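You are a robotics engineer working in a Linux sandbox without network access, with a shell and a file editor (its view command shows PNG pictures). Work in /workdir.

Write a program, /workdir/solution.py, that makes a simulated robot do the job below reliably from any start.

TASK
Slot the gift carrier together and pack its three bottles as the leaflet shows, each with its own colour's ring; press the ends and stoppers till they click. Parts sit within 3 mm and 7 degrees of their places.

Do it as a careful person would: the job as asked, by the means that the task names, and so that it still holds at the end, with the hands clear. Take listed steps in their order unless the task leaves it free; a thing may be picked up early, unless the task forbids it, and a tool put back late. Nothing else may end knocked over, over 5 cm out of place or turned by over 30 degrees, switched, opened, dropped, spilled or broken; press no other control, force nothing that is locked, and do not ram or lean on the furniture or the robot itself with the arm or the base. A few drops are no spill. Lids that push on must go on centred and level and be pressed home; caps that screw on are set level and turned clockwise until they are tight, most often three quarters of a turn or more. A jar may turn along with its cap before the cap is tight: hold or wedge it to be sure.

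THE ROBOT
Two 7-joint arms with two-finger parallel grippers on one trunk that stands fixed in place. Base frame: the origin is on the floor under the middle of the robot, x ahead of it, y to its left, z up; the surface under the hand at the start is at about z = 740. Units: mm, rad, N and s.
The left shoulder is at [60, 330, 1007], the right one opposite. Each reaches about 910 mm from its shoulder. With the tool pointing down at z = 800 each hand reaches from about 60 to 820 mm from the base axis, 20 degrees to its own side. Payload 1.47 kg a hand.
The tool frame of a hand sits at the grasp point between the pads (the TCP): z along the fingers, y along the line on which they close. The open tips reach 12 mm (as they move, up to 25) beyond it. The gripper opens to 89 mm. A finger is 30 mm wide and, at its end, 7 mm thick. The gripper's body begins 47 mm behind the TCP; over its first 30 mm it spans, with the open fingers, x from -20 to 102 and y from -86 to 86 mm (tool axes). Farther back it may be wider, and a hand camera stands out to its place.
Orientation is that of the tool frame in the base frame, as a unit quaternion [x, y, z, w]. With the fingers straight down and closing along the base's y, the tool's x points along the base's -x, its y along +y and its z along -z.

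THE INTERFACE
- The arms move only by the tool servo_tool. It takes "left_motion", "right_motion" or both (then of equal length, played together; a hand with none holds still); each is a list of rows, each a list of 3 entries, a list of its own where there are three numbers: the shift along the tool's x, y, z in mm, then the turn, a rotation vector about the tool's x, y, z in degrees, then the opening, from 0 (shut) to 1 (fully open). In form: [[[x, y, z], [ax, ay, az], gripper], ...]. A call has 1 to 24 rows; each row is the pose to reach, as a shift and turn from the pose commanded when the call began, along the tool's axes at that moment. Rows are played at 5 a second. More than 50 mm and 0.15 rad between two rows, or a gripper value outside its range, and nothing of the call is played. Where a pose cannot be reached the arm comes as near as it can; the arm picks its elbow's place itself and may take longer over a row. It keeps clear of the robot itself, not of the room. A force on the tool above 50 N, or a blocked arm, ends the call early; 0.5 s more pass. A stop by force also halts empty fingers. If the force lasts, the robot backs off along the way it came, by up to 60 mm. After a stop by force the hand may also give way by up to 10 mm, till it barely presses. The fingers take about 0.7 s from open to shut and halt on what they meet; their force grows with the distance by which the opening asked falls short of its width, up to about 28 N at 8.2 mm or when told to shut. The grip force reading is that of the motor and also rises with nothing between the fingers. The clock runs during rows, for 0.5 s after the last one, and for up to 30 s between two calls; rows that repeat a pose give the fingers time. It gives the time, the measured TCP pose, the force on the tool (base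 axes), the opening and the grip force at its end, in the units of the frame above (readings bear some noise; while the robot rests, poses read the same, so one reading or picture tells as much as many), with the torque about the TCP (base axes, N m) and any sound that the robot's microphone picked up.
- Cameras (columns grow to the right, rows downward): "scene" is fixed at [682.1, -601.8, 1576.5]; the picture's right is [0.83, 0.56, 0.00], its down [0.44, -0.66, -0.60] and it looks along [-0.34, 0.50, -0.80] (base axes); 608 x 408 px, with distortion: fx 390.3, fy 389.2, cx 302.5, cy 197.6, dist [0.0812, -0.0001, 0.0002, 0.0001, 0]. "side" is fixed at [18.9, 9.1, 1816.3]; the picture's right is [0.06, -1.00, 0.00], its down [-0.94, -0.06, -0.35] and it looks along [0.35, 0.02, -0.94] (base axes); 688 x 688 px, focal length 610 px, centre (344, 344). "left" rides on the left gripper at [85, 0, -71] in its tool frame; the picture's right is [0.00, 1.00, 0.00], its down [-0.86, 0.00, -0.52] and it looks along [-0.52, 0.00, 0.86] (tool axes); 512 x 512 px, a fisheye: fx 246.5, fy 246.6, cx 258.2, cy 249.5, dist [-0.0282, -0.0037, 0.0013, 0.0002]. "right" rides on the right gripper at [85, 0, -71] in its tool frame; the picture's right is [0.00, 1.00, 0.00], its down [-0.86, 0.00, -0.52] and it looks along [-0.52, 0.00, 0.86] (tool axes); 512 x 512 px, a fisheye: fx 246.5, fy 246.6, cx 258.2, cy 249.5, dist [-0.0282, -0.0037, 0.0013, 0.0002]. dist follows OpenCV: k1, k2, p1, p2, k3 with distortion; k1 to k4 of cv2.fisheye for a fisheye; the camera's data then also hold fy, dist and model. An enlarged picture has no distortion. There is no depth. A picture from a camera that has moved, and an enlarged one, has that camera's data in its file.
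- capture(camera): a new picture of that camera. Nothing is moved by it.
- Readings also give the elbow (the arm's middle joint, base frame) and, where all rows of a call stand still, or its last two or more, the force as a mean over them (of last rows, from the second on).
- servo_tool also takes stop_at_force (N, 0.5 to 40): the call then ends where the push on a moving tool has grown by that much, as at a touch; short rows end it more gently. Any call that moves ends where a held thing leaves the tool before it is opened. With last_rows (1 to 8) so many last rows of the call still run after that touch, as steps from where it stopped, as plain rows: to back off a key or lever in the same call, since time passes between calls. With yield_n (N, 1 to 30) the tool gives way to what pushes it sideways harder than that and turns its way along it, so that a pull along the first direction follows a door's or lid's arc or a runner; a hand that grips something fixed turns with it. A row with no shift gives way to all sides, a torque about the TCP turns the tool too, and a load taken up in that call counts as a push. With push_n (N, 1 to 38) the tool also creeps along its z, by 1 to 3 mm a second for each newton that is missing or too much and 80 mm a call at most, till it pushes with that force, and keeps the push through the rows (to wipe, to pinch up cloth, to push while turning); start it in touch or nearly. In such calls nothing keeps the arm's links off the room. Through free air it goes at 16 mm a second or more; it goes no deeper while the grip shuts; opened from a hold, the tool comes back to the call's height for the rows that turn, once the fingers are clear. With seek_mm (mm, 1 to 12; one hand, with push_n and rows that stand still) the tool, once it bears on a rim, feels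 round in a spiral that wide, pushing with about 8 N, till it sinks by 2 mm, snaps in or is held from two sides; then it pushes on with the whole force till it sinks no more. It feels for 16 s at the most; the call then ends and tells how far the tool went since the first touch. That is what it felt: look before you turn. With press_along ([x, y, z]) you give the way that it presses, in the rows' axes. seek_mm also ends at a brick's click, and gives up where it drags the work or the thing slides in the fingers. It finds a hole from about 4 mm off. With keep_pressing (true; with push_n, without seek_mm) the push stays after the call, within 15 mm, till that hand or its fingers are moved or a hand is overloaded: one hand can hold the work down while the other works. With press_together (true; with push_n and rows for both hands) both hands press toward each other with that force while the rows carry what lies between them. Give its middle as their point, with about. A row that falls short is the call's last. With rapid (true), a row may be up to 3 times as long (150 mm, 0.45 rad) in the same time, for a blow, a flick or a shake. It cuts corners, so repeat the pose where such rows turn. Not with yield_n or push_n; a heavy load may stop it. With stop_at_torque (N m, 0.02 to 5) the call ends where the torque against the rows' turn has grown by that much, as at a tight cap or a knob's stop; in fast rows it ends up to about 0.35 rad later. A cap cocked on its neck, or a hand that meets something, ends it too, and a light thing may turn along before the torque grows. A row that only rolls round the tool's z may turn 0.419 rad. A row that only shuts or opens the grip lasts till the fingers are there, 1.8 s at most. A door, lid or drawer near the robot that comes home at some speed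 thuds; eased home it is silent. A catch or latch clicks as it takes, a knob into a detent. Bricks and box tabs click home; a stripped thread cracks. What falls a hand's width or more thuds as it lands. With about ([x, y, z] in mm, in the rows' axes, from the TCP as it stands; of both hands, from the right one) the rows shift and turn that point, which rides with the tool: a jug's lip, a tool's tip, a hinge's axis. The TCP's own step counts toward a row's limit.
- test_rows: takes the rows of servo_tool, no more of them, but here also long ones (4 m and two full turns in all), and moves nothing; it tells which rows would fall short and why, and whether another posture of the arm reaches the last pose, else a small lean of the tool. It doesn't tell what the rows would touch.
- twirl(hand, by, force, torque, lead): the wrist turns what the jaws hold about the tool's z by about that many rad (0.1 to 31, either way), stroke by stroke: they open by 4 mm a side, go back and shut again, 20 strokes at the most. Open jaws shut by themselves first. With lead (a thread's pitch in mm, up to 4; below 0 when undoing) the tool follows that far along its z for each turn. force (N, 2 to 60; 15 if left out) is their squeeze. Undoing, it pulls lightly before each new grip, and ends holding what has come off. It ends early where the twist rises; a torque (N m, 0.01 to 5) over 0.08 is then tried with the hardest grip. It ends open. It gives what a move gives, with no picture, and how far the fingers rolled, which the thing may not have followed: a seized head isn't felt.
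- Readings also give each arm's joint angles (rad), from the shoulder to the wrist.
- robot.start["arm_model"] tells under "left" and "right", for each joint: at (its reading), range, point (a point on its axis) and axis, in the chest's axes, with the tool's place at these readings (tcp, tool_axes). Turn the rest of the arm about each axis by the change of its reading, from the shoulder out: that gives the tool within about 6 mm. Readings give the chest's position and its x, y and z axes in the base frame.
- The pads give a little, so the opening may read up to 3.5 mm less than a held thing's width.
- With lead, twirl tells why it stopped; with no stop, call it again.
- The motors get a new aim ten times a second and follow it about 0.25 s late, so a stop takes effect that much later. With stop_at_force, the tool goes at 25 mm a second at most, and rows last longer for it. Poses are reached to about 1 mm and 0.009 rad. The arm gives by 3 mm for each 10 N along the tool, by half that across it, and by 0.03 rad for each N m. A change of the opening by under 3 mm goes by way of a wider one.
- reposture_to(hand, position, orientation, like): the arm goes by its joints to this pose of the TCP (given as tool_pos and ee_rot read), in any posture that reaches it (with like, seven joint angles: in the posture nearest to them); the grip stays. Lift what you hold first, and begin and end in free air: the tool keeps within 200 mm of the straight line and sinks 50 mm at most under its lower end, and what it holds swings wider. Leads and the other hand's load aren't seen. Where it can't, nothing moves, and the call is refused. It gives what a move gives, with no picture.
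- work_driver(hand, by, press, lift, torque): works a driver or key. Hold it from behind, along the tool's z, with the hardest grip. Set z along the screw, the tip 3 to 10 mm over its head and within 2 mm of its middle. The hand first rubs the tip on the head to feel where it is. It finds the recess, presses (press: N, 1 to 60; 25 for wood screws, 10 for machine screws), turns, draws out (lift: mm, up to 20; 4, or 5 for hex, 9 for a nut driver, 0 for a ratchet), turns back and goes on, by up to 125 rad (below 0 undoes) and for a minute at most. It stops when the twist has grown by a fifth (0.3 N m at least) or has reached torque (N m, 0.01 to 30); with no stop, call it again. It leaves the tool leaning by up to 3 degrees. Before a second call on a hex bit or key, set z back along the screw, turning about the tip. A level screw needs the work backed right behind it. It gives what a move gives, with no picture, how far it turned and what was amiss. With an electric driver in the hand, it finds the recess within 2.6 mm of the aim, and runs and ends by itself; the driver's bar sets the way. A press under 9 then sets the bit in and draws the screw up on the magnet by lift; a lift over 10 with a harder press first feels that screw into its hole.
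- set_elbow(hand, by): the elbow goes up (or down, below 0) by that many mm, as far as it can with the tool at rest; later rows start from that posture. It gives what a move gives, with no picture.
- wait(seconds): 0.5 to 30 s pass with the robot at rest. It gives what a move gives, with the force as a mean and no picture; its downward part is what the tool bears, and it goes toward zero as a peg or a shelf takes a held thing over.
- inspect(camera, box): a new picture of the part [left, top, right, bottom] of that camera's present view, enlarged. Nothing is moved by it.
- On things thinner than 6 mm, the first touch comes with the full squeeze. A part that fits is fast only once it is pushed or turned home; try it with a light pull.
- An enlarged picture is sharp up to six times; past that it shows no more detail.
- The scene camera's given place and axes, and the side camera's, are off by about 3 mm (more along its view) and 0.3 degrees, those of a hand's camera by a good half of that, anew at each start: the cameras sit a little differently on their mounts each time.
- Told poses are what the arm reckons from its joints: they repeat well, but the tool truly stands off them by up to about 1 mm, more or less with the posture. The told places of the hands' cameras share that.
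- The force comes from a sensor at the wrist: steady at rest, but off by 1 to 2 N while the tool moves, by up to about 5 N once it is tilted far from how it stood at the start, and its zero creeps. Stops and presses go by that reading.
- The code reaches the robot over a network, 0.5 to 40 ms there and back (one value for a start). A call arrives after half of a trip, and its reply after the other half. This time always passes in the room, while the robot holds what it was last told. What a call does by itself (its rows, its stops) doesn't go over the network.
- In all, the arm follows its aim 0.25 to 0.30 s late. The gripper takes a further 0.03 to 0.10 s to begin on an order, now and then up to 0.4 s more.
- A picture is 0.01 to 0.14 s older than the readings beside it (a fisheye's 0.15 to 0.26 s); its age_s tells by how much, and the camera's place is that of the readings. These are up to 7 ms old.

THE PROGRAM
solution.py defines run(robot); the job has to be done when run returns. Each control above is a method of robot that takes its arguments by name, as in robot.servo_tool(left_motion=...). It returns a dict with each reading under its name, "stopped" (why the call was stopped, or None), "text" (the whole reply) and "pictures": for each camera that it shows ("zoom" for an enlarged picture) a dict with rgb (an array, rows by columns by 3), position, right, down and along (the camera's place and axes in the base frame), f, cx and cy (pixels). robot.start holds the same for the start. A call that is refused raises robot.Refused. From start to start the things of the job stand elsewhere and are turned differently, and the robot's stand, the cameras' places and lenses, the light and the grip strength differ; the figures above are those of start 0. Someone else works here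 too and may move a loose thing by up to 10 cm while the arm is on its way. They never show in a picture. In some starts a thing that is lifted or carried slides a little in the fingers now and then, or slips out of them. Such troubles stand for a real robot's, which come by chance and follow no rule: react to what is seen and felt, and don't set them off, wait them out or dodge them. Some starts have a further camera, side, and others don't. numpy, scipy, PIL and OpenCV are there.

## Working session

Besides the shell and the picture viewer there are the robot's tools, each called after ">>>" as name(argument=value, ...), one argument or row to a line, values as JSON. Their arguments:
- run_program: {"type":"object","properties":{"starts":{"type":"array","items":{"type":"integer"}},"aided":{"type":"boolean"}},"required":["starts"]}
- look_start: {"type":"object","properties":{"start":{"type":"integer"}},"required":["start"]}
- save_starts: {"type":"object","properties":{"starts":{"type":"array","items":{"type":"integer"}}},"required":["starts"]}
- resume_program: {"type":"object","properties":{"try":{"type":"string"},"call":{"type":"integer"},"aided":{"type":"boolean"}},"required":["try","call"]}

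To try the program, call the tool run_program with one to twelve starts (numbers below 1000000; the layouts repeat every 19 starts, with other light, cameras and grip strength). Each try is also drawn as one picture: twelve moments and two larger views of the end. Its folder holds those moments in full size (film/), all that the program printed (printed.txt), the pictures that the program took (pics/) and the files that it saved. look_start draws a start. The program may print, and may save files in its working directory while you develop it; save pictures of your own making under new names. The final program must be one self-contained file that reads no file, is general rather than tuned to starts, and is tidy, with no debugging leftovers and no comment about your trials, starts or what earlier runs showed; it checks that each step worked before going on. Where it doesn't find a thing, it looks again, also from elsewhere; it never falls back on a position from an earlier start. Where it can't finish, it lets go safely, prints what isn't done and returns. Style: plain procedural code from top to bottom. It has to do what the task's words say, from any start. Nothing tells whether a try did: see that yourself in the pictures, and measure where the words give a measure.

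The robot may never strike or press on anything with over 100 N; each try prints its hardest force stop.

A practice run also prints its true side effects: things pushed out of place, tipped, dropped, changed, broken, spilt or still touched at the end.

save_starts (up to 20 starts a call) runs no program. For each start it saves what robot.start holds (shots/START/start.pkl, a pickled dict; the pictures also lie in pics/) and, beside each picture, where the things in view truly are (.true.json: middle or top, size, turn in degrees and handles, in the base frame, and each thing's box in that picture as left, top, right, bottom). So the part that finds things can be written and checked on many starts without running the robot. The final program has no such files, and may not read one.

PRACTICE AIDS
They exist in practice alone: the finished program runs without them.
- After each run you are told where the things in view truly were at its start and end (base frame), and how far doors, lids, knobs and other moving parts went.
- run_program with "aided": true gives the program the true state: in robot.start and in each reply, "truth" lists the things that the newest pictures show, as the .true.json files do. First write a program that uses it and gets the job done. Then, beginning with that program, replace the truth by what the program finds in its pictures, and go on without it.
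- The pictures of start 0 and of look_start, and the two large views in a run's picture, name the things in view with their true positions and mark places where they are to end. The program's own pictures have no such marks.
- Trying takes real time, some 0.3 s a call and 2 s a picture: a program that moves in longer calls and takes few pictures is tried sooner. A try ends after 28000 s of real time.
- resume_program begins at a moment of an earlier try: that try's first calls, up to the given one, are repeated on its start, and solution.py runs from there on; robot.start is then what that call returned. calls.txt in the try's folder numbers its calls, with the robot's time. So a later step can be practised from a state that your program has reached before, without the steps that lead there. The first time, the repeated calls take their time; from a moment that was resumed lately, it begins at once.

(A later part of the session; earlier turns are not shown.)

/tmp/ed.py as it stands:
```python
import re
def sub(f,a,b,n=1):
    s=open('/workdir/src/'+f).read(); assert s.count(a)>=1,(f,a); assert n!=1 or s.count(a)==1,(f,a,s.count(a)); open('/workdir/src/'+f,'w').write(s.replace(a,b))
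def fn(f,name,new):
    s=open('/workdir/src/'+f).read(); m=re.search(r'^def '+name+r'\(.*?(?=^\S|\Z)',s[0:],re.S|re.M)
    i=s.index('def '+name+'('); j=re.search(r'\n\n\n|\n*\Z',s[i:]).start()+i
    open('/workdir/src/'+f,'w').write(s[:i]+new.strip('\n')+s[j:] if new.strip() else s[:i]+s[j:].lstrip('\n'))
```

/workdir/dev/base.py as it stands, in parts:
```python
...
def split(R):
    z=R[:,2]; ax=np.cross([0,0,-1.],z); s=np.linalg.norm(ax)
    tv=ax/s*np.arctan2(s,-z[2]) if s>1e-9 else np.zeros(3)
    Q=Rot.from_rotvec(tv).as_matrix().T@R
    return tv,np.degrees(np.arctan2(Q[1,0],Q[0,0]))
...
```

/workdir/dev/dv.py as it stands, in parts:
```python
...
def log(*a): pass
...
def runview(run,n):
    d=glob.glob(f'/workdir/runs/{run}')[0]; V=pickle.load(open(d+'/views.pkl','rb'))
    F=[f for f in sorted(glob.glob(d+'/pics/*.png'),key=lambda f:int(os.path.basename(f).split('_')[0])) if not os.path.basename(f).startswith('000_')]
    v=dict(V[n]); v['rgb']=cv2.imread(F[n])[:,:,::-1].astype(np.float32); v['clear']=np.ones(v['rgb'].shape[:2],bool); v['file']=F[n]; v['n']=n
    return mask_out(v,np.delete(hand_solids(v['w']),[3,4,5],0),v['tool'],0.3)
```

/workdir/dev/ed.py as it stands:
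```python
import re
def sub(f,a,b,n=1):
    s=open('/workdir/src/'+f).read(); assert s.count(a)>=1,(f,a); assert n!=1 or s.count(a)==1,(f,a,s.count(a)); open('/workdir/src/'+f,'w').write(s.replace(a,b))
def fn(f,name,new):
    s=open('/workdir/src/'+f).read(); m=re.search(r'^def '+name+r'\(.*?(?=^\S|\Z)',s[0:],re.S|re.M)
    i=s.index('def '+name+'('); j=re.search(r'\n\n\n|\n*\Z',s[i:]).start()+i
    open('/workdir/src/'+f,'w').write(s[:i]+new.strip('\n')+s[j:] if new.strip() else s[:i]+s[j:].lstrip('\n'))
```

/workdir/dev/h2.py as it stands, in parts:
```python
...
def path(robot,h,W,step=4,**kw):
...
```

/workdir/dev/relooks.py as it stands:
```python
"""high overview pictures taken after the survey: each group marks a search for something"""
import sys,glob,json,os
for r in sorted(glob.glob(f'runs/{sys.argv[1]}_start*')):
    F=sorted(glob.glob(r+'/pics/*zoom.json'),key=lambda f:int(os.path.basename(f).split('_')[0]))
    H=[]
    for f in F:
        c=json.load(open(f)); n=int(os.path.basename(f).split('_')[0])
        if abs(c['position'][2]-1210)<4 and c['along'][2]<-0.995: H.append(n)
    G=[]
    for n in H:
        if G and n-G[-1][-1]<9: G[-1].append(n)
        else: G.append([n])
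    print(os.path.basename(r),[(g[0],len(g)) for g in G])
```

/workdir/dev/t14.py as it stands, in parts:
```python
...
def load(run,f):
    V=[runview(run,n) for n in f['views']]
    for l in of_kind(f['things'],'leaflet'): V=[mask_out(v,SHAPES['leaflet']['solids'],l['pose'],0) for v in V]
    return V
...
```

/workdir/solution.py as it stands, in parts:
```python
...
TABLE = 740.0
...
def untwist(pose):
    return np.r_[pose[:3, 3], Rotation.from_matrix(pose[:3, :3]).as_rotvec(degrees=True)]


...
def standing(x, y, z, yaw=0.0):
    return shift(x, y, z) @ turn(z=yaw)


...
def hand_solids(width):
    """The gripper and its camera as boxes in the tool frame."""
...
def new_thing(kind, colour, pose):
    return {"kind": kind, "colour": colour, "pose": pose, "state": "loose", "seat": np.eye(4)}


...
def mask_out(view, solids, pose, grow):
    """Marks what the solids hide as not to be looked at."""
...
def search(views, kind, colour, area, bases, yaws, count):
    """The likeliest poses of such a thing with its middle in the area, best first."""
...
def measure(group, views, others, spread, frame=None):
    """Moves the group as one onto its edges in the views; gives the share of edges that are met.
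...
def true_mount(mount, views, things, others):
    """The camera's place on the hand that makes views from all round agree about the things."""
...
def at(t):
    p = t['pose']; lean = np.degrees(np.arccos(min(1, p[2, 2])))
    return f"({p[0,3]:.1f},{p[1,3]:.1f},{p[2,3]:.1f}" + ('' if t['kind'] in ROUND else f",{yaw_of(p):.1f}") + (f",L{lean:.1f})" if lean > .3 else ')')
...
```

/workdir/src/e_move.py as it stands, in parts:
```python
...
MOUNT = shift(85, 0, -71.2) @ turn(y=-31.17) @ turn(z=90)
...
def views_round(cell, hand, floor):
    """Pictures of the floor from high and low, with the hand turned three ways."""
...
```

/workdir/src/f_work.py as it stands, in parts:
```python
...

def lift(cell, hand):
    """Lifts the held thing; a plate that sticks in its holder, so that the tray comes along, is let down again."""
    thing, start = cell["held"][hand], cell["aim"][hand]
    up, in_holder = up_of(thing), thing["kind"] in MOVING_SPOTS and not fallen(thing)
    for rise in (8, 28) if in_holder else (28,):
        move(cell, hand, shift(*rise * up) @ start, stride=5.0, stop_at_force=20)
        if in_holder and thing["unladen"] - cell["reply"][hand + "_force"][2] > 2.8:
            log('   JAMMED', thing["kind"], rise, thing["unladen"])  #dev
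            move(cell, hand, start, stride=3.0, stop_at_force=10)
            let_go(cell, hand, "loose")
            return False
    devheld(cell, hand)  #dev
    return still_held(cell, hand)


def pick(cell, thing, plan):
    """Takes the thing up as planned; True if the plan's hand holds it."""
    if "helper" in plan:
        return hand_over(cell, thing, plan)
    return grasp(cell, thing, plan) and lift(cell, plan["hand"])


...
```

```bash
cd /workdir && python3 - <<'EOF'
import sys; sys.path.insert(0,'dev')
from ed import *
fn('e_move.py','true_camera','''def fit_mount(cell, floor, views):
    """The camera's place on the hand that suits the pictures of the floor best, and those that agree with it."""
    seen, others = dict(floor, base=TABLE), [thing for thing in cell["things"] if thing is not floor]
    measure([seen], views, others, (4, 4, 0.5, 0.1, 0.1, 1.5))
    mount, spread = true_mount(MOUNT, views, [seen], others), (0.3, 0.3, 0.3, 0.05, 0.05, 0.05)
    fits = [measure([dict(seen)], [dict(view, pose=view["tool"] @ mount)], others, spread) for view in views]
    log('  mount', views[0]["hand"], untwist(inverse(MOUNT) @ mount), at(seen), np.array(fits))  #dev
    return mount, [view for view, fit in zip(views, fits) if fit > 0.65]


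def true_camera(cell, hand, floor, views):
    """Finds how the camera really sits on the hand; False if the pictures disagree, as when the floor was moved."""
    taken = views_round(cell, hand, floor)
    if len(taken) > 2:
        _, agreeing = fit_mount(cell, floor, taken)
        if len(agreeing) < max(3, len(taken) - 2):
            return False
        cell["mount"][hand], _ = fit_mount(cell, floor, agreeing)
        cell["trued"].append(hand)
        views += agreeing
    return True
''')
EOF
python3 - <<'EOF'
import sys; sys.path.insert(0,'/workdir/dev')
from dv import *
import dv
dv.at=lambda t:''; dv.log=lambda *a: print(*a)
for run in ('046_start200','046_start204','046_start196','042_start164'):
    d=glob.glob(f'/workdir/runs/{run}')[0]; V=pickle.load(open(d+'/views.pkl','rb'))
    L=[l for l in open(d+'/log.txt') if 'mount right' in l][0]
    x,y,z,yaw=[float(a) for a in re.search(r'\(([^)]*)\)',L).group(1).split(',')[:4]]
    others=[t for t in [v for v in V if 'things' in v][0]['things'] if t['kind']!='floor']
    floor=new_thing('floor','dark',standing(x,y,740,yaw))
    views=[runview(run,n) for n in range(10,16)]
    views=[mask_out(dict(v,pose=v['tool']@MOUNT,clear=np.ones(v['rgb'].shape[:2],bool)),np.delete(hand_solids(v['w']),[3,4,5],0),v['tool'],2.5) for v in views]
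    dv.views_round=lambda *a: views
    cell={'things':others+[floor],'mount':{},'trued':[]}; out=[]
    print(run,dv.true_camera(cell,'right',floor,out),len(out))
EOF
./mk.sh final; python3 dev/lint.py; awk 'length>120' solution.py; grep -n "log(\|#dev\|truth" solution.py; diff dev/keep/solution_044_final.py solution.py | grep -c '^[<>]'; cp solution.py dev/keep/solution_049_final.py; rm -rf dev/keep/src_049; cp -r src dev/keep/src_049
```

```text
  mount right [-7.39  3.59  3.06  0.84  0.98  0.7 ]  [0.96 0.59 0.03 0.04 0.01 0.02]
046_start200 False 0
  mount right [-1.61  3.56  0.02  0.64 -0.02  0.05]  [0.96 1.   0.19 0.98 0.85 0.9 ]
  mount right [-2.17  2.95 -0.52  0.46  0.13  0.16]  [0.97 1.01 0.98 0.82 0.87]
046_start204 True 5
  mount right [ 0.05 -0.29 -0.26  0.23 -0.04 -0.06]  [0.89 0.89 0.5  0.9  1.02 1.01]
  mount right [ 0.11 -0.35 -0.22  0.22 -0.06 -0.06]  [0.9  0.89 0.9  1.02 1.01]
046_start196 True 5
  mount right [ 0.36 -1.08  0.64  0.04 -0.17 -0.09]  [0.99 0.98 0.84 0.91 0.95 0.75]
  mount right [ 0.36 -1.08  0.64  0.04 -0.17 -0.09]  [0.99 0.98 0.84 0.91 0.95 0.75]
042_start164 True 6
2440 solution.py
unused top []
plan_turning unused set() missing set() shadows {'lift'}
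move unused set() missing {'stride', 'rest'} shadows set()
true_camera unused {'views'} missing set() shadows set()
341:# A colour is a range of log(red / green), log(blue / green) and log brightness, each
359:    logs = np.log(np.concatenate([view["rgb"][::4, ::4].reshape(-1, 3) for view in views]) + 4.0)
367:    logs = np.log(rgb + np.float32(4)) - view["table"].astype(np.float32)
441:        logs = np.log(rgb + np.float32(20))
121
```

```bash
cd /workdir && python3 - <<'EOF'
import sys; sys.path.insert(0,'dev')
from ed import *
sub('f_work.py','def lift(cell, hand):','def lift_out(cell, hand):')
sub('f_work.py','and lift(cell, plan["hand"])','and lift_out(cell, plan["hand"])')
sub('e_move.py','        views += agreeing\n','        views.extend(agreeing)\n')
EOF
./mk.sh final; python3 dev/lint.py; awk 'length>120' solution.py; cp solution.py dev/keep/solution_049_final.py; rm -rf dev/keep/src_049; cp -r src dev/keep/src_049
```

```text
2440 solution.py
unused top []
move unused set() missing {'rest', 'stride'} shadows set()
```

>>> run_program(
  starts=[205,206,207,208,209,210,211,212,213,214,215,216],
)

```text
start 205: the program ran to its end; ended at 1011 s after 526 calls; force stops 0; side effects: none; picture: runs/049_start205/film.png
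truly, at the start (base frame, mm): carrier floor middle [389.0, 138.0, 748.0], turned -176.0 degrees; carrier side middle [296.0, 363.0, 771.0], turned -89.0 degrees; carrier divider middle [494.0, 370.0, 772.0], turned -89.0 degrees; handle peg middle [467.0, -28.0, 757.0], turned -95.0 degrees; carrier side middle [341.0, 364.0, 771.0], turned -89.0 degrees; carrier divider middle [495.0, 324.0, 772.0], turned -89.0 degrees; handle peg middle [362.0, 34.0, 757.0], turned -155.0 degrees; handle bar middle [396.0, 365.0, 762.0], turned -89.0 degrees; red gift bottle middle [530.0, -185.0, 821.0], turned -90.0 degrees; red neck ring middle [472.0, 20.0, 746.0], turned 92.0 degrees; yellow gift bottle middle [530.0, -265.0, 821.0], turned -90.0 degrees; yellow neck ring middle [343.0, -140.0, 752.0], turned -117.0 degrees; blue gift bottle middle [286.0, 1.0, 815.0], turned -126.0 degrees; blue neck ring middle [580.0, -360.0, 746.0], turned -102.0 degrees; carrier end middle [493.0, 466.0, 853.0], turned -89.0 degrees; carrier end middle [493.0, 418.0, 853.0], turned -89.0 degrees
truly, at the end (base frame, mm): carrier floor middle [390.0, 138.0, 748.0], turned -176.0 degrees; carrier side middle [392.0, 107.0, 789.0], turned 4.0 degrees; carrier divider middle [360.0, 136.0, 800.0], turned -176.0 degrees; handle peg middle [285.0, 132.0, 943.0], turned 168.0 degrees; carrier side middle [389.0, 169.0, 789.0], turned 4.0 degrees; carrier divider middle [422.0, 139.0, 800.0], turned -176.0 degrees; handle peg middle [497.0, 144.0, 943.0], turned -77.0 degrees; handle bar middle [391.0, 138.0, 938.0], turned -177.0 degrees; red gift bottle middle [453.0, 142.0, 831.0], turned -72.0 degrees; red neck ring middle [451.0, 142.0, 870.0], turned 35.0 degrees; yellow gift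 bottle middle [391.0, 139.0, 831.0], turned -87.0 degrees; yellow neck ring middle [392.0, 137.0, 870.0], turned -54.0 degrees; blue gift bottle middle [328.0, 135.0, 831.0], turned 163.0 degrees; blue neck ring middle [329.0, 135.0, 870.0], turned -172.0 degrees; carrier end middle [296.0, 132.0, 852.0], turned -177.0 degrees; carrier end middle [484.0, 144.0, 852.0], turned -176.0 degrees

start 206: the program ran to its end; ended at 824 s after 446 calls; force stops 0; side effects: none; picture: runs/049_start206/film.png
truly, at the start (base frame, mm): carrier floor middle [420.0, 53.0, 748.0], turned 92.0 degrees; carrier side middle [374.0, 333.0, 771.0], turned -89.0 degrees; carrier divider middle [572.0, 339.0, 772.0], turned -89.0 degrees; handle peg middle [614.0, 487.0, 757.0], turned 48.0 degrees; carrier side middle [419.0, 333.0, 771.0], turned -89.0 degrees; carrier divider middle [573.0, 293.0, 772.0], turned -89.0 degrees; handle peg middle [351.0, 318.0, 763.0], turned 168.0 degrees; handle bar middle [501.0, 207.0, 757.0], turned -92.0 degrees; red gift bottle middle [580.0, -235.0, 821.0], turned -90.0 degrees; red neck ring middle [478.0, -390.0, 746.0], turned 79.0 degrees; yellow gift bottle middle [558.0, -315.0, 821.0], turned -123.0 degrees; yellow neck ring middle [455.0, -186.0, 752.0], turned -122.0 degrees; blue gift bottle middle [711.0, -260.0, 815.0], turned 146.0 degrees; blue neck ring middle [596.0, -62.0, 746.0], turned -178.0 degrees; carrier end middle [571.0, 435.0, 853.0], turned -89.0 degrees; carrier end middle [572.0, 387.0, 853.0], turned -89.0 degrees
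truly, at the end (base frame, mm): carrier floor middle [419.0, 53.0, 748.0], turned 93.0 degrees; carrier side middle [451.0, 55.0, 789.0], turned -87.0 degrees; carrier divider middle [418.0, 84.0, 800.0], turned -87.0 degrees; handle peg middle [425.0, -53.0, 943.0], turned 21.0 degrees; carrier side middle [389.0, 52.0, 789.0], turned -87.0 degrees; carrier divider middle [421.0, 22.0, 800.0], turned -87.0 degrees; handle peg middle [415.0, 160.0, 943.0], turned -127.0 degrees; handle bar middle [419.0, 53.0, 938.0], turned -87.0 degrees; red gift bottle middle [417.0, 116.0, 831.0], turned -12.0 degrees; red neck ring middle [417.0, 115.0, 870.0], turned -103.0 degrees; yellow gift bottle middle [421.0, 54.0, 831.0], turned -45.0 degrees; yellow neck ring middle [421.0, 53.0, 870.0], turned -60.0 degrees; blue gift bottle middle [423.0, -9.0, 831.0], turned 59.0 degrees; blue neck ring middle [422.0, -10.0, 870.0], turned -176.0 degrees; carrier end middle [424.0, -41.0, 852.0], turned -87.0 degrees; carrier end middle [414.0, 148.0, 852.0], turned -87.0 degrees

start 207: the program ran to its end; ended at 944 s after 500 calls; force stops 0; side effects: none; picture: runs/049_start207/film.png
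truly, at the start (base frame, mm): carrier floor middle [565.0, 8.0, 748.0], turned 5.0 degrees; carrier side middle [427.0, 345.0, 771.0], turned -90.0 degrees; carrier divider middle [625.0, 349.0, 772.0], turned -90.0 degrees; handle peg middle [671.0, 141.0, 757.0], turned -51.0 degrees; carrier side middle [472.0, 345.0, 771.0], turned -90.0 degrees; carrier divider middle [625.0, 303.0, 772.0], turned -90.0 degrees; handle peg middle [699.0, 99.0, 757.0], turned 115.0 degrees; handle bar middle [527.0, 488.0, 746.0], turned -180.0 degrees; red gift bottle middle [537.0, -258.0, 821.0], turned 13.0 degrees; red neck ring middle [422.0, -416.0, 746.0], turned 69.0 degrees; yellow gift bottle middle [630.0, -315.0, 821.0], turned -90.0 degrees; yellow neck ring middle [519.0, -167.0, 752.0], turned -123.0 degrees; blue gift bottle middle [575.0, 139.0, 815.0], turned -5.0 degrees; blue neck ring middle [555.0, -336.0, 752.0], turned 165.0 degrees; carrier end middle [625.0, 445.0, 853.0], turned -90.0 degrees; carrier end middle [625.0, 397.0, 853.0], turned -90.0 degrees
truly, at the end (base frame, mm): carrier floor middle [566.0, 9.0, 748.0], turned 5.0 degrees; carrier side middle [568.0, -22.0, 789.0], turned -175.0 degrees; carrier divider middle [597.0, 12.0, 800.0], turned -175.0 degrees; handle peg middle [671.0, 18.0, 943.0], turned -19.0 degrees; carrier side middle [563.0, 40.0, 789.0], turned -175.0 degrees; carrier divider middle [535.0, 6.0, 800.0], turned -175.0 degrees; handle peg middle [458.0, 0.0, 943.0], turned -67.0 degrees; handle bar middle [565.0, 9.0, 938.0], turned -175.0 degrees; red gift bottle middle [628.0, 14.0, 831.0], turned -28.0 degrees; red neck ring middle [627.0, 13.0, 870.0], turned 39.0 degrees; yellow gift bottle middle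 [567.0, 9.0, 831.0], turned -70.0 degrees; yellow neck ring middle [566.0, 8.0, 870.0], turned -88.0 degrees; blue gift bottle middle [504.0, 3.0, 831.0], turned -165.0 degrees; blue neck ring middle [503.0, 3.0, 870.0], turned -101.0 degrees; carrier end middle [471.0, 1.0, 852.0], turned -175.0 degrees; carrier end middle [660.0, 17.0, 852.0], turned -175.0 degrees

start 208: the program ran to its end; ended at 975 s after 494 calls; force stops 0; side effects: none; picture: runs/049_start208/film.png
truly, at the start (base frame, mm): carrier floor middle [538.0, 82.0, 748.0], turned -83.0 degrees; carrier side middle [479.0, 405.0, 771.0], turned -93.0 degrees; carrier divider middle [677.0, 399.0, 772.0], turned -93.0 degrees; handle peg middle [427.0, 112.0, 757.0], turned -61.0 degrees; carrier side middle [524.0, 403.0, 771.0], turned -93.0 degrees; carrier divider middle [675.0, 353.0, 772.0], turned -93.0 degrees; handle peg middle [698.0, 191.0, 757.0], turned 103.0 degrees; handle bar middle [561.0, 105.0, 762.0], turned -90.0 degrees; red gift bottle middle [680.0, -185.0, 821.0], turned -90.0 degrees; red neck ring middle [799.0, -207.0, 746.0], turned 64.0 degrees; yellow gift bottle middle [680.0, -265.0, 821.0], turned -90.0 degrees; yellow neck ring middle [588.0, -391.0, 746.0], turned -173.0 degrees; blue gift bottle middle [680.0, -105.0, 821.0], turned -90.0 degrees; blue neck ring middle [650.0, -26.0, 746.0], turned 116.0 degrees; carrier end middle [682.0, 495.0, 853.0], turned -93.0 degrees; carrier end middle [680.0, 447.0, 853.0], turned -93.0 degrees
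truly, at the end (base frame, mm): carrier floor middle [538.0, 80.0, 748.0], turned -83.0 degrees; carrier side middle [569.0, 84.0, 789.0], turned -83.0 degrees; carrier divider middle [542.0, 50.0, 800.0], turned -83.0 degrees; handle peg middle [525.0, 186.0, 943.0], turned 79.0 degrees; carrier side middle [507.0, 77.0, 789.0], turned 97.0 degrees; carrier divider middle [535.0, 111.0, 800.0], turned -83.0 degrees; handle peg middle [551.0, -25.0, 943.0], turned 33.0 degrees; handle bar middle [538.0, 80.0, 938.0], turned -83.0 degrees; red gift bottle middle [531.0, 141.0, 831.0], turned -8.0 degrees; red neck ring middle [530.0, 142.0, 870.0], turned 162.0 degrees; yellow gift bottle middle [539.0, 81.0, 831.0], turned -8.0 degrees; yellow neck ring middle [539.0, 80.0, 870.0], turned -168.0 degrees; blue gift bottle middle [546.0, 18.0, 831.0], turned -143.0 degrees; blue neck ring middle [545.0, 19.0, 870.0], turned -70.0 degrees; carrier end middle [549.0, -14.0, 852.0], turned -83.0 degrees; carrier end middle [526.0, 174.0, 852.0], turned -83.0 degrees

start 209: the program ran to its end; ended at 1009 s after 519 calls; force stops 0; side effects: none; picture: runs/049_start209/film.png
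truly, at the start (base frame, mm): carrier floor middle [338.0, 83.0, 748.0], turned -81.0 degrees; carrier side middle [279.0, 368.0, 771.0], turned -92.0 degrees; carrier divider middle [477.0, 366.0, 772.0], turned -92.0 degrees; handle peg middle [528.0, 80.0, 757.0], turned 109.0 degrees; carrier side middle [324.0, 366.0, 771.0], turned -92.0 degrees; carrier divider middle [476.0, 320.0, 772.0], turned -92.0 degrees; handle peg middle [230.0, 145.0, 757.0], turned 160.0 degrees; handle bar middle [365.0, 64.0, 762.0], turned 56.0 degrees; red gift bottle middle [383.0, -297.0, 821.0], turned -130.0 degrees; red neck ring middle [381.0, -430.0, 746.0], turned -171.0 degrees; yellow gift bottle middle [480.0, -315.0, 821.0], turned -90.0 degrees; yellow neck ring middle [385.0, -155.0, 752.0], turned -90.0 degrees; blue gift bottle middle [480.0, -155.0, 821.0], turned -90.0 degrees; blue neck ring middle [602.0, -311.0, 746.0], turned 39.0 degrees; carrier end middle [480.0, 462.0, 853.0], turned -92.0 degrees; carrier end middle [479.0, 414.0, 853.0], turned -92.0 degrees
truly, at the end (base frame, mm): carrier floor middle [339.0, 81.0, 748.0], turned -81.0 degrees; carrier side middle [370.0, 86.0, 789.0], turned -81.0 degrees; carrier divider middle [334.0, 111.0, 800.0], turned -81.0 degrees; handle peg middle [528.0, 80.0, 757.0], turned 109.0 degrees; carrier side middle [308.0, 76.0, 789.0], turned 99.0 degrees; carrier divider middle [344.0, 50.0, 800.0], turned -81.0 degrees; handle peg middle [230.0, 145.0, 757.0], turned 160.0 degrees; handle bar middle [589.0, -86.0, 746.0], turned 96.0 degrees; red gift bottle middle [329.0, 142.0, 831.0], turned -106.0 degrees; red neck ring middle [329.0, 141.0, 870.0], turned 20.0 degrees; yellow gift bottle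 middle [340.0, 81.0, 831.0], turned -15.0 degrees; yellow neck ring middle [340.0, 80.0, 870.0], turned -37.0 degrees; blue gift bottle middle [349.0, 19.0, 831.0], turned -111.0 degrees; blue neck ring middle [349.0, 19.0, 870.0], turned 141.0 degrees; carrier end middle [354.0, -13.0, 852.0], turned -81.0 degrees; carrier end middle [323.0, 174.0, 852.0], turned -81.0 degrees
Not done: stopper, bar, peg, peg

start 210: the program ran to its end; ended at 935 s after 485 calls; force stops 0; side effects: none; picture: runs/049_start210/film.png
truly, at the start (base frame, mm): carrier floor middle [548.0, 107.0, 748.0], turned -86.0 degrees; carrier side middle [427.0, 395.0, 771.0], turned -90.0 degrees; carrier divider middle [625.0, 399.0, 772.0], turned -90.0 degrees; handle peg middle [381.0, 391.0, 757.0], turned -132.0 degrees; carrier side middle [472.0, 395.0, 771.0], turned -90.0 degrees; carrier divider middle [625.0, 353.0, 772.0], turned -90.0 degrees; handle peg middle [747.0, 342.0, 757.0], turned 79.0 degrees; handle bar middle [504.0, 174.0, 762.0], turned -18.0 degrees; red gift bottle middle [669.0, 0.0, 815.0], turned -24.0 degrees; red neck ring middle [528.0, -182.0, 752.0], turned -149.0 degrees; yellow gift bottle middle [624.0, -233.0, 821.0], turned 68.0 degrees; yellow neck ring middle [507.0, -84.0, 752.0], turned -179.0 degrees; blue gift bottle middle [613.0, -114.0, 821.0], turned -180.0 degrees; blue neck ring middle [597.0, -386.0, 746.0], turned -40.0 degrees; carrier end middle [625.0, 495.0, 853.0], turned -90.0 degrees; carrier end middle [625.0, 447.0, 853.0], turned -90.0 degrees
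truly, at the end (base frame, mm): carrier floor middle [548.0, 105.0, 748.0], turned -86.0 degrees; carrier side middle [579.0, 108.0, 789.0], turned 94.0 degrees; carrier divider middle [550.0, 75.0, 800.0], turned -86.0 degrees; handle peg middle [542.0, 211.0, 943.0], turned -76.0 degrees; carrier side middle [517.0, 104.0, 789.0], turned -86.0 degrees; carrier divider middle [546.0, 137.0, 800.0], turned -86.0 degrees; handle peg middle [555.0, -2.0, 943.0], turned -7.0 degrees; handle bar middle [548.0, 104.0, 938.0], turned 94.0 degrees; red gift bottle middle [544.0, 167.0, 831.0], turned 114.0 degrees; red neck ring middle [545.0, 166.0, 870.0], turned -25.0 degrees; yellow gift bottle middle [548.0, 107.0, 831.0], turned 132.0 degrees; yellow neck ring middle [548.0, 106.0, 870.0], turned -22.0 degrees; blue gift bottle middle [552.0, 43.0, 831.0], turned 139.0 degrees; blue neck ring middle [553.0, 43.0, 870.0], turned 11.0 degrees; carrier end middle [554.0, 11.0, 852.0], turned -87.0 degrees; carrier end middle [542.0, 200.0, 852.0], turned -86.0 degrees

start 211: the program ran to its end; ended at 866 s after 454 calls; force stops 0; side effects: none; picture: runs/049_start211/film.png
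truly, at the start (base frame, mm): carrier floor middle [530.0, 31.0, 748.0], turned -89.0 degrees; carrier side middle [427.0, 295.0, 771.0], turned -90.0 degrees; carrier divider middle [625.0, 299.0, 772.0], turned -90.0 degrees; handle peg middle [363.0, 325.0, 757.0], turned 59.0 degrees; carrier side middle [472.0, 295.0, 771.0], turned -90.0 degrees; carrier divider middle [625.0, 253.0, 772.0], turned -90.0 degrees; handle peg middle [374.0, 236.0, 757.0], turned -75.0 degrees; handle bar middle [431.0, 19.0, 746.0], turned 78.0 degrees; red gift bottle middle [757.0, -314.0, 815.0], turned -55.0 degrees; red neck ring middle [493.0, -376.0, 752.0], turned 29.0 degrees; yellow gift bottle middle [625.0, -286.0, 821.0], turned -32.0 degrees; yellow neck ring middle [646.0, -376.0, 752.0], turned -131.0 degrees; blue gift bottle middle [639.0, 49.0, 815.0], turned 71.0 degrees; blue neck ring middle [619.0, -200.0, 752.0], turned -80.0 degrees; carrier end middle [625.0, 395.0, 853.0], turned -90.0 degrees; carrier end middle [625.0, 347.0, 853.0], turned -90.0 degrees
truly, at the end (base frame, mm): carrier floor middle [530.0, 30.0, 748.0], turned -88.0 degrees; carrier side middle [561.0, 31.0, 789.0], turned 92.0 degrees; carrier divider middle [529.0, 61.0, 800.0], turned 92.0 degrees; handle peg middle [533.0, -77.0, 943.0], turned -24.0 degrees; carrier side middle [499.0, 29.0, 789.0], turned -88.0 degrees; carrier divider middle [531.0, -1.0, 800.0], turned -88.0 degrees; handle peg middle [527.0, 137.0, 943.0], turned 5.0 degrees; handle bar middle [530.0, 30.0, 938.0], turned 91.0 degrees; red gift bottle middle [528.0, 93.0, 831.0], turned 37.0 degrees; red neck ring middle [529.0, 92.0, 870.0], turned -180.0 degrees; yellow gift bottle middle [531.0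, 31.0, 831.0], turned 44.0 degrees; yellow neck ring middle [531.0, 30.0, 870.0], turned -27.0 degrees; blue gift bottle middle [532.0, -33.0, 831.0], turned 12.0 degrees; blue neck ring middle [532.0, -33.0, 870.0], turned -75.0 degrees; carrier end middle [533.0, -64.0, 852.0], turned -88.0 degrees; carrier end middle [527.0, 124.0, 852.0], turned -88.0 degrees

start 212: the program ran to its end; ended at 1040 s after 513 calls; force stops 0; side effects: none; picture: runs/049_start212/film.png
truly, at the start (base frame, mm): carrier floor middle [590.0, 76.0, 748.0], turned -92.0 degrees; carrier side middle [480.0, 369.0, 771.0], turned -92.0 degrees; carrier divider middle [678.0, 368.0, 772.0], turned -92.0 degrees; handle peg middle [484.0, 164.0, 757.0], turned -7.0 degrees; carrier side middle [525.0, 368.0, 771.0], turned -92.0 degrees; carrier divider middle [677.0, 322.0, 772.0], turned -92.0 degrees; handle peg middle [869.0, 332.0, 757.0], turned -171.0 degrees; handle bar middle [575.0, 164.0, 762.0], turned -100.0 degrees; red gift bottle middle [808.0, -212.0, 815.0], turned 94.0 degrees; red neck ring middle [500.0, -278.0, 752.0], turned -53.0 degrees; yellow gift bottle middle [706.0, 4.0, 815.0], turned -21.0 degrees; yellow neck ring middle [725.0, 168.0, 746.0], turned 27.0 degrees; blue gift bottle middle [696.0, 82.0, 815.0], turned -89.0 degrees; blue neck ring middle [595.0, -209.0, 752.0], turned -84.0 degrees; carrier end middle [680.0, 464.0, 853.0], turned -92.0 degrees; carrier end middle [679.0, 416.0, 853.0], turned -92.0 degrees
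truly, at the end (base frame, mm): carrier floor middle [590.0, 76.0, 748.0], turned -91.0 degrees; carrier side middle [622.0, 75.0, 789.0], turned 89.0 degrees; carrier divider middle [590.0, 45.0, 800.0], turned -91.0 degrees; handle peg middle [593.0, 183.0, 943.0], turned 31.0 degrees; carrier side middle [560.0, 77.0, 789.0], turned 89.0 degrees; carrier divider middle [592.0, 107.0, 800.0], turned -91.0 degrees; handle peg middle [588.0, -30.0, 943.0], turned 150.0 degrees; handle bar middle [590.0, 77.0, 938.0], turned -91.0 degrees; red gift bottle middle [593.0, 139.0, 831.0], turned 168.0 degrees; red neck ring middle [593.0, 138.0, 870.0], turned -42.0 degrees; yellow gift bottle middle [591.0, 75.0, 831.0], turned -68.0 degrees; yellow neck ring middle [591.0, 75.0, 870.0], turned -134.0 degrees; blue gift bottle middle [589.0, 14.0, 831.0], turned -151.0 degrees; blue neck ring middle [589.0, 14.0, 870.0], turned -12.0 degrees; carrier end middle [588.0, -19.0, 852.0], turned -92.0 degrees; carrier end middle [593.0, 170.0, 852.0], turned -91.0 degrees

start 213: the program ran to its end; ended at 881 s after 464 calls; force stops 0; side effects: none; picture: runs/049_start213/film.png
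truly, at the start (base frame, mm): carrier floor middle [438.0, 67.0, 748.0], turned -91.0 degrees; carrier side middle [327.0, 345.0, 771.0], turned -90.0 degrees; carrier divider middle [525.0, 349.0, 772.0], turned -90.0 degrees; handle peg middle [273.0, 451.0, 757.0], turned 22.0 degrees; carrier side middle [372.0, 345.0, 771.0], turned -90.0 degrees; carrier divider middle [525.0, 303.0, 772.0], turned -90.0 degrees; handle peg middle [338.0, 152.0, 757.0], turned -95.0 degrees; handle bar middle [372.0, 191.0, 746.0], turned -179.0 degrees; red gift bottle middle [323.0, 80.0, 815.0], turned -57.0 degrees; red neck ring middle [303.0, -2.0, 746.0], turned 8.0 degrees; yellow gift bottle middle [513.0, -221.0, 821.0], turned 164.0 degrees; yellow neck ring middle [340.0, -434.0, 746.0], turned -27.0 degrees; blue gift bottle middle [412.0, -210.0, 821.0], turned 180.0 degrees; blue neck ring middle [581.0, -45.0, 746.0], turned 105.0 degrees; carrier end middle [525.0, 445.0, 853.0], turned -90.0 degrees; carrier end middle [525.0, 397.0, 853.0], turned -90.0 degrees
truly, at the end (base frame, mm): carrier floor middle [438.0, 67.0, 748.0], turned -91.0 degrees; carrier side middle [469.0, 66.0, 789.0], turned 89.0 degrees; carrier divider middle [439.0, 98.0, 800.0], turned -91.0 degrees; handle peg middle [437.0, -40.0, 943.0], turned -101.0 degrees; carrier side middle [407.0, 67.0, 789.0], turned 89.0 degrees; carrier divider middle [438.0, 36.0, 800.0], turned -91.0 degrees; handle peg middle [439.0, 174.0, 943.0], turned -61.0 degrees; handle bar middle [438.0, 67.0, 938.0], turned -91.0 degrees; red gift bottle middle [440.0, 128.0, 831.0], turned -102.0 degrees; red neck ring middle [441.0, 128.0, 870.0], turned -40.0 degrees; yellow gift bottle middle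 [439.0, 68.0, 831.0], turned -137.0 degrees; yellow neck ring middle [440.0, 67.0, 870.0], turned 93.0 degrees; blue gift bottle middle [437.0, 4.0, 831.0], turned 179.0 degrees; blue neck ring middle [436.0, 3.0, 870.0], turned 91.0 degrees; carrier end middle [437.0, -28.0, 852.0], turned -91.0 degrees; carrier end middle [439.0, 161.0, 852.0], turned -91.0 degrees

start 214: the program ran to its end; ended at 875 s after 452 calls; force stops 0; side effects: none; picture: runs/049_start214/film.png
truly, at the start (base frame, mm): carrier floor middle [492.0, 0.0, 748.0], turned 117.0 degrees; carrier side middle [427.0, 295.0, 771.0], turned -90.0 degrees; carrier divider middle [625.0, 299.0, 772.0], turned -90.0 degrees; handle peg middle [368.0, 184.0, 757.0], turned 3.0 degrees; carrier side middle [472.0, 295.0, 771.0], turned -90.0 degrees; carrier divider middle [625.0, 253.0, 772.0], turned -90.0 degrees; handle peg middle [620.0, 13.0, 757.0], turned 136.0 degrees; handle bar middle [527.0, 295.0, 762.0], turned -90.0 degrees; red gift bottle middle [617.0, -280.0, 821.0], turned -89.0 degrees; red neck ring middle [489.0, -369.0, 752.0], turned 144.0 degrees; yellow gift bottle middle [618.0, -360.0, 821.0], turned -89.0 degrees; yellow neck ring middle [648.0, -93.0, 746.0], turned 129.0 degrees; blue gift bottle middle [504.0, -205.0, 821.0], turned -45.0 degrees; blue neck ring middle [752.0, -242.0, 746.0], turned -58.0 degrees; carrier end middle [625.0, 395.0, 853.0], turned -90.0 degrees; carrier end middle [625.0, 347.0, 853.0], turned -90.0 degrees
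truly, at the end (base frame, mm): carrier floor middle [492.0, 0.0, 748.0], turned 117.0 degrees; carrier side middle [520.0, 14.0, 789.0], turned -63.0 degrees; carrier divider middle [478.0, 27.0, 800.0], turned -63.0 degrees; handle peg middle [444.0, 95.0, 943.0], turned 90.0 degrees; carrier side middle [464.0, -14.0, 789.0], turned -63.0 degrees; carrier divider middle [507.0, -28.0, 800.0], turned -63.0 degrees; handle peg middle [540.0, -95.0, 943.0], turned 58.0 degrees; handle bar middle [492.0, 0.0, 938.0], turned -63.0 degrees; red gift bottle middle [465.0, 56.0, 831.0], turned 28.0 degrees; red neck ring middle [465.0, 54.0, 870.0], turned -39.0 degrees; yellow gift bottle middle [492.0, 0.0, 831.0], turned 12.0 degrees; yellow neck ring middle [493.0, -1.0, 870.0], turned -96.0 degrees; blue gift bottle middle [522.0, -56.0, 831.0], turned -168.0 degrees; blue neck ring middle [520.0, -56.0, 870.0], turned -137.0 degrees; carrier end middle [535.0, -85.0, 852.0], turned -63.0 degrees; carrier end middle [449.0, 84.0, 852.0], turned -63.0 degrees

start 215: the program ran to its end; ended at 1100 s after 540 calls; force stops 0; side effects: none; picture: runs/049_start215/film.png
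truly, at the start (base frame, mm): carrier floor middle [595.0, -95.0, 748.0], turned -90.0 degrees; carrier side middle [477.0, 195.0, 771.0], turned -90.0 degrees; carrier divider middle [675.0, 199.0, 772.0], turned -90.0 degrees; handle peg middle [717.0, -129.0, 757.0], turned -73.0 degrees; carrier side middle [522.0, 195.0, 771.0], turned -90.0 degrees; carrier divider middle [675.0, 153.0, 772.0], turned -90.0 degrees; handle peg middle [440.0, -83.0, 757.0], turned 124.0 degrees; handle bar middle [516.0, -52.0, 746.0], turned 73.0 degrees; red gift bottle middle [571.0, -328.0, 821.0], turned -98.0 degrees; red neck ring middle [559.0, -564.0, 746.0], turned 75.0 degrees; yellow gift bottle middle [680.0, -465.0, 821.0], turned -90.0 degrees; yellow neck ring middle [706.0, -213.0, 746.0], turned 150.0 degrees; blue gift bottle middle [680.0, -305.0, 821.0], turned -90.0 degrees; blue neck ring middle [463.0, -203.0, 746.0], turned 62.0 degrees; carrier end middle [675.0, 295.0, 853.0], turned -90.0 degrees; carrier end middle [675.0, 247.0, 853.0], turned -90.0 degrees
truly, at the end (base frame, mm): carrier floor middle [594.0, -94.0, 748.0], turned -90.0 degrees; carrier side middle [626.0, -94.0, 789.0], turned -90.0 degrees; carrier divider middle [595.0, -63.0, 800.0], turned -90.0 degrees; handle peg middle [596.0, -199.0, 943.0], turned -170.0 degrees; carrier side middle [564.0, -94.0, 789.0], turned -90.0 degrees; carrier divider middle [595.0, -125.0, 800.0], turned -90.0 degrees; handle peg middle [593.0, 13.0, 943.0], turned -129.0 degrees; handle bar middle [594.0, -93.0, 938.0], turned -89.0 degrees; red gift bottle middle [595.0, -31.0, 831.0], turned -7.0 degrees; red neck ring middle [594.0, -29.0, 870.0], turned 113.0 degrees; yellow gift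 bottle middle [595.0, -93.0, 831.0], turned 2.0 degrees; yellow neck ring middle [595.0, -94.0, 870.0], turned 106.0 degrees; blue gift bottle middle [596.0, -156.0, 831.0], turned -180.0 degrees; blue neck ring middle [596.0, -156.0, 870.0], turned -105.0 degrees; carrier end middle [594.0, 1.0, 852.0], turned -90.0 degrees; carrier end middle [595.0, -188.0, 852.0], turned -89.0 degrees

start 216: the program ran to its end; ended at 1550 s after 744 calls; force stops 0; side effects: none; picture: runs/049_start216/film.png
truly, at the start (base frame, mm): carrier floor middle [627.0, 15.0, 748.0], turned -90.0 degrees; carrier side middle [472.0, 317.0, 771.0], turned -97.0 degrees; carrier divider middle [669.0, 296.0, 772.0], turned -97.0 degrees; handle peg middle [601.0, -127.0, 757.0], turned -133.0 degrees; carrier side middle [517.0, 311.0, 771.0], turned -97.0 degrees; carrier divider middle [663.0, 250.0, 772.0], turned -97.0 degrees; handle peg middle [718.0, 5.0, 757.0], turned -23.0 degrees; handle bar middle [608.0, 77.0, 762.0], turned -3.0 degrees; red gift bottle middle [518.0, -14.0, 815.0], turned 116.0 degrees; red neck ring middle [566.0, -462.0, 746.0], turned -105.0 degrees; yellow gift bottle middle [680.0, -365.0, 821.0], turned -90.0 degrees; yellow neck ring middle [728.0, -444.0, 746.0], turned 179.0 degrees; blue gift bottle middle [664.0, -245.0, 821.0], turned 42.0 degrees; blue neck ring middle [467.0, -108.0, 746.0], turned 121.0 degrees; carrier end middle [681.0, 391.0, 853.0], turned -97.0 degrees; carrier end middle [675.0, 343.0, 853.0], turned -97.0 degrees
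truly, at the end (base frame, mm): carrier floor middle [572.0, 14.0, 748.0], turned -90.0 degrees; carrier side middle [603.0, 13.0, 789.0], turned 90.0 degrees; carrier divider middle [572.0, 45.0, 800.0], turned -90.0 degrees; handle peg middle [572.0, -93.0, 943.0], turned -156.0 degrees; carrier side middle [541.0, 14.0, 789.0], turned 90.0 degrees; carrier divider middle [572.0, -17.0, 800.0], turned -90.0 degrees; handle peg middle [572.0, 120.0, 943.0], turned 68.0 degrees; handle bar middle [572.0, 13.0, 938.0], turned -90.0 degrees; red gift bottle middle [573.0, 76.0, 831.0], turned -169.0 degrees; red neck ring middle [572.0, 76.0, 870.0], turned -106.0 degrees; yellow gift bottle middle [572.0, 14.0, 831.0], turned -15.0 degrees; yellow neck ring middle [573.0, 14.0, 870.0], turned -152.0 degrees; blue gift bottle middle [573.0, -49.0, 831.0], turned -64.0 degrees; blue neck ring middle [572.0, -48.0, 870.0], turned -45.0 degrees; carrier end middle [572.0, -81.0, 852.0], turned -90.0 degrees; carrier end middle [572.0, 108.0, 852.0], turned -90.0 degrees
```

```bash
cd /workdir; cmp solution.py dev/keep/solution_049_final.py && echo same; ls; ls -d *049* */*049* 2>/dev/null | head -20; python3 dev/relooks.py 049 | tail -40
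```

```text
same
__pycache__
dev
lg.sh
mk.sh
mont.py
pics
runs
shots
solution.py
src
start0
tt.py
v
runs/049_start205
runs/049_start206
runs/049_start207
runs/049_start208
runs/049_start209
runs/049_start210
runs/049_start211
runs/049_start212
runs/049_start213
runs/049_start214
runs/049_start215
runs/049_start216
049_start205 [(15, 8), (341, 6), (569, 2)]
049_start206 [(14, 8), (486, 2)]
049_start207 [(15, 8), (307, 4), (542, 2)]
049_start208 [(15, 8), (535, 2)]
049_start209 [(15, 8), (334, 4), (415, 20), (490, 28)]
049_start210 [(16, 8), (527, 2)]
049_start211 [(15, 8), (494, 2)]
049_start212 [(16, 8), (273, 4), (556, 2)]
049_start213 [(15, 8), (505, 2)]
049_start214 [(15, 8), (492, 2)]
049_start215 [(16, 8), (213, 5), (323, 6), (345, 6), (585, 2)]
049_start216 [(15, 8), (245, 6), (291, 4), (310, 4), (331, 4), (391, 6), (618, 5), (793, 2)]
```

```bash
cd /workdir; ls runs/049_start209 runs/049_start209/pics | head -150 | tr '\n' ' '; cat runs/049_start209/printed.txt; sed -n 395,520p runs/049_start209/calls.txt | cut -c1-150
```

```text
runs/049_start209: calls.txt film film.png pics printed.txt solution.py  runs/049_start209/pics: 000_left.json 000_left.png 000_right.json 000_right.png 000_scene.json 000_scene.png 000_side.json 000_side.png 007_left.json 007_left.png 011_right.json 011_right.png 015_zoom.json 015_zoom.png 017_zoom.json 017_zoom.png 020_zoom.json 020_zoom.png 022_zoom.json 022_zoom.png 026_zoom.json 026_zoom.png 029_zoom.json 029_zoom.png 031_zoom.json 031_zoom.png 033_zoom.json 033_zoom.png 038_zoom.json 038_zoom.png 040_zoom.json 040_zoom.png 044_zoom.json 044_zoom.png 046_zoom.json 046_zoom.png 050_zoom.json 050_zoom.png 052_zoom.json 052_zoom.png 059_zoom.json 059_zoom.png 061_zoom.json 061_zoom.png 065_zoom.json 065_zoom.png 067_zoom.json 067_zoom.png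 071_zoom.json 071_zoom.png 073_zoom.json 073_zoom.png 076_zoom.json 076_zoom.png 078_zoom.json 078_zoom.png 087_zoom.json 087_zoom.png 095_zoom.json 095_zoom.png 098_zoom.json 098_zoom.png 100_zoom.json 100_zoom.png 107_zoom.json 107_zoom.png 113_zoom.json 113_zoom.png 121_zoom.json 121_zoom.png 123_zoom.json 123_zoom.png 130_zoom.json 130_zoom.png 137_zoom.json 137_zoom.png 145_zoom.json 145_zoom.png 147_zoom.json 147_zoom.png 155_zoom.json 155_zoom.png 158_zoom.json 158_zoom.png 166_zoom.json 166_zoom.png 169_zoom.json 169_zoom.png 171_zoom.json 171_zoom.png 178_zoom.json 178_zoom.png 181_zoom.json 181_zoom.png 189_zoom.json 189_zoom.png 191_zoom.json 191_zoom.png 193_zoom.json 193_zoom.png 200_zoom.json 200_zoom.png 203_zoom.json 203_zoom.png 211_zoom.json 211_zoom.png 213_zoom.json 213_zoom.png 215_zoom.json 215_zoom.png 222_zoom.json 222_zoom.png 225_zoom.json 225_zoom.png 232_zoom.json 232_zoom.png 237_zoom.json 237_zoom.png 239_zoom.json 239_zoom.png 244_zoom.json 244_zoom.png 247_zoom.json 247_zoom.png 255_zoom.json 255_zoom.png 258_zoom.json 258_zoom.png 260_zoom.json 260_zoom.png 266_zoom.json 266_zoom.png 269_zoom.json 269_zoom.png 276_zoom.json 276_zoom.png 279_zoom.json 279_zoom.png 282_zoom.json 282_zoom.png 287_zoom.json Not done: stopper, bar, peg, peg
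395 781.2 s servo_tool
396 782.4 s set_elbow
397 782.5 s inspect
398 784.7 s servo_tool
399 784.7 s inspect
400 788.4 s servo_tool
401 791.0 s servo_tool
402 791.1 s inspect
403 793.3 s servo_tool
404 794.6 s set_elbow
405 794.6 s inspect
406 800.2 s servo_tool
407 802.8 s servo_tool
408 802.9 s inspect
409 805.1 s servo_tool
410 805.1 s inspect
411 807.4 s servo_tool
412 807.4 s inspect
413 811.2 s servo_tool
414 812.5 s set_elbow
415 815.9 s servo_tool
416 816.0 s inspect
417 818.2 s servo_tool
418 818.3 s inspect
419 825.2 s servo_tool
420 827.8 s servo_tool
421 827.8 s inspect
422 830.5 s servo_tool
423 834.1 s servo_tool
424 835.7 s set_elbow
425 835.7 s inspect
426 845.4 s servo_tool
427 845.5 s inspect
428 852.6 s servo_tool
429 852.6 s inspect
430 854.5 s servo_tool
431 856.3 s servo_tool
432 858.2 s servo_tool
433 862.5 s servo_tool
434 862.5 s inspect
435 863.7 s servo_tool
436 865.5 s servo_tool
437 865.5 s inspect
438 866.8 s servo_tool
439 868.5 s servo_tool
440 870.1 s servo_tool
441 872.0 s servo_tool
442 873.2 s servo_tool
443 877.9 s servo_tool
444 879.0 s set_elbow
445 881.3 s servo_tool
446 881.3 s inspect
447 883.9 s servo_tool
448 884.0 s inspect
449 886.8 s servo_tool
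450 890.4 s servo_tool
451 890.5 s inspect
452 893.1 s servo_tool
453 893.1 s inspect
454 896.6 s servo_tool
455 899.2 s servo_tool
456 899.2 s inspect
457 901.5 s servo_tool
458 902.7 s set_elbow
459 902.7 s inspect
460 904.9 s servo_tool
461 905.0 s inspect
462 908.6 s servo_tool
463 911.2 s servo_tool
464 911.2 s inspect
465 913.5 s servo_tool
466 914.7 s set_elbow
467 914.7 s inspect
468 919.4 s servo_tool
469 922.0 s servo_tool
470 922.1 s inspect
471 924.3 s servo_tool
472 924.3 s inspect
473 926.6 s servo_tool
474 926.6 s inspect
475 930.5 s servo_tool
476 931.8 s set_elbow
477 935.2 s servo_tool
478 935.2 s inspect
479 937.5 s servo_tool
480 937.5 s inspect
481 943.7 s servo_tool
482 945.9 s servo_tool
483 945.9 s inspect
484 948.5 s servo_tool
485 948.6 s inspect
486 951.4 s servo_tool
487 954.6 s servo_tool
488 956.0 s set_elbow
489 956.0 s inspect
490 958.6 s servo_tool
491 958.7 s inspect
492 962.2 s servo_tool
493 964.8 s servo_tool
494 964.8 s inspect
495 967.1 s servo_tool
496 968.4 s set_elbow
497 968.4 s inspect
498 970.6 s servo_tool
499 970.6 s inspect
500 974.3 s servo_tool
501 976.9 s servo_tool
502 976.9 s inspect
503 979.2 s servo_tool
504 980.5 s set_elbow
505 980.5 s inspect
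506 985.5 s servo_tool
507 988.1 s servo_tool
508 988.1 s inspect
509 990.3 s servo_tool
510 990.4 s inspect
511 992.6 s servo_tool
512 992.6 s inspect
513 996.5 s servo_tool
514 997.6 s set_elbow
515 1001.1 s servo_tool
516 1001.1 s inspect
517 1003.3 s servo_tool
518 1003.4 s inspect
519 1009.0 s servo_tool
```

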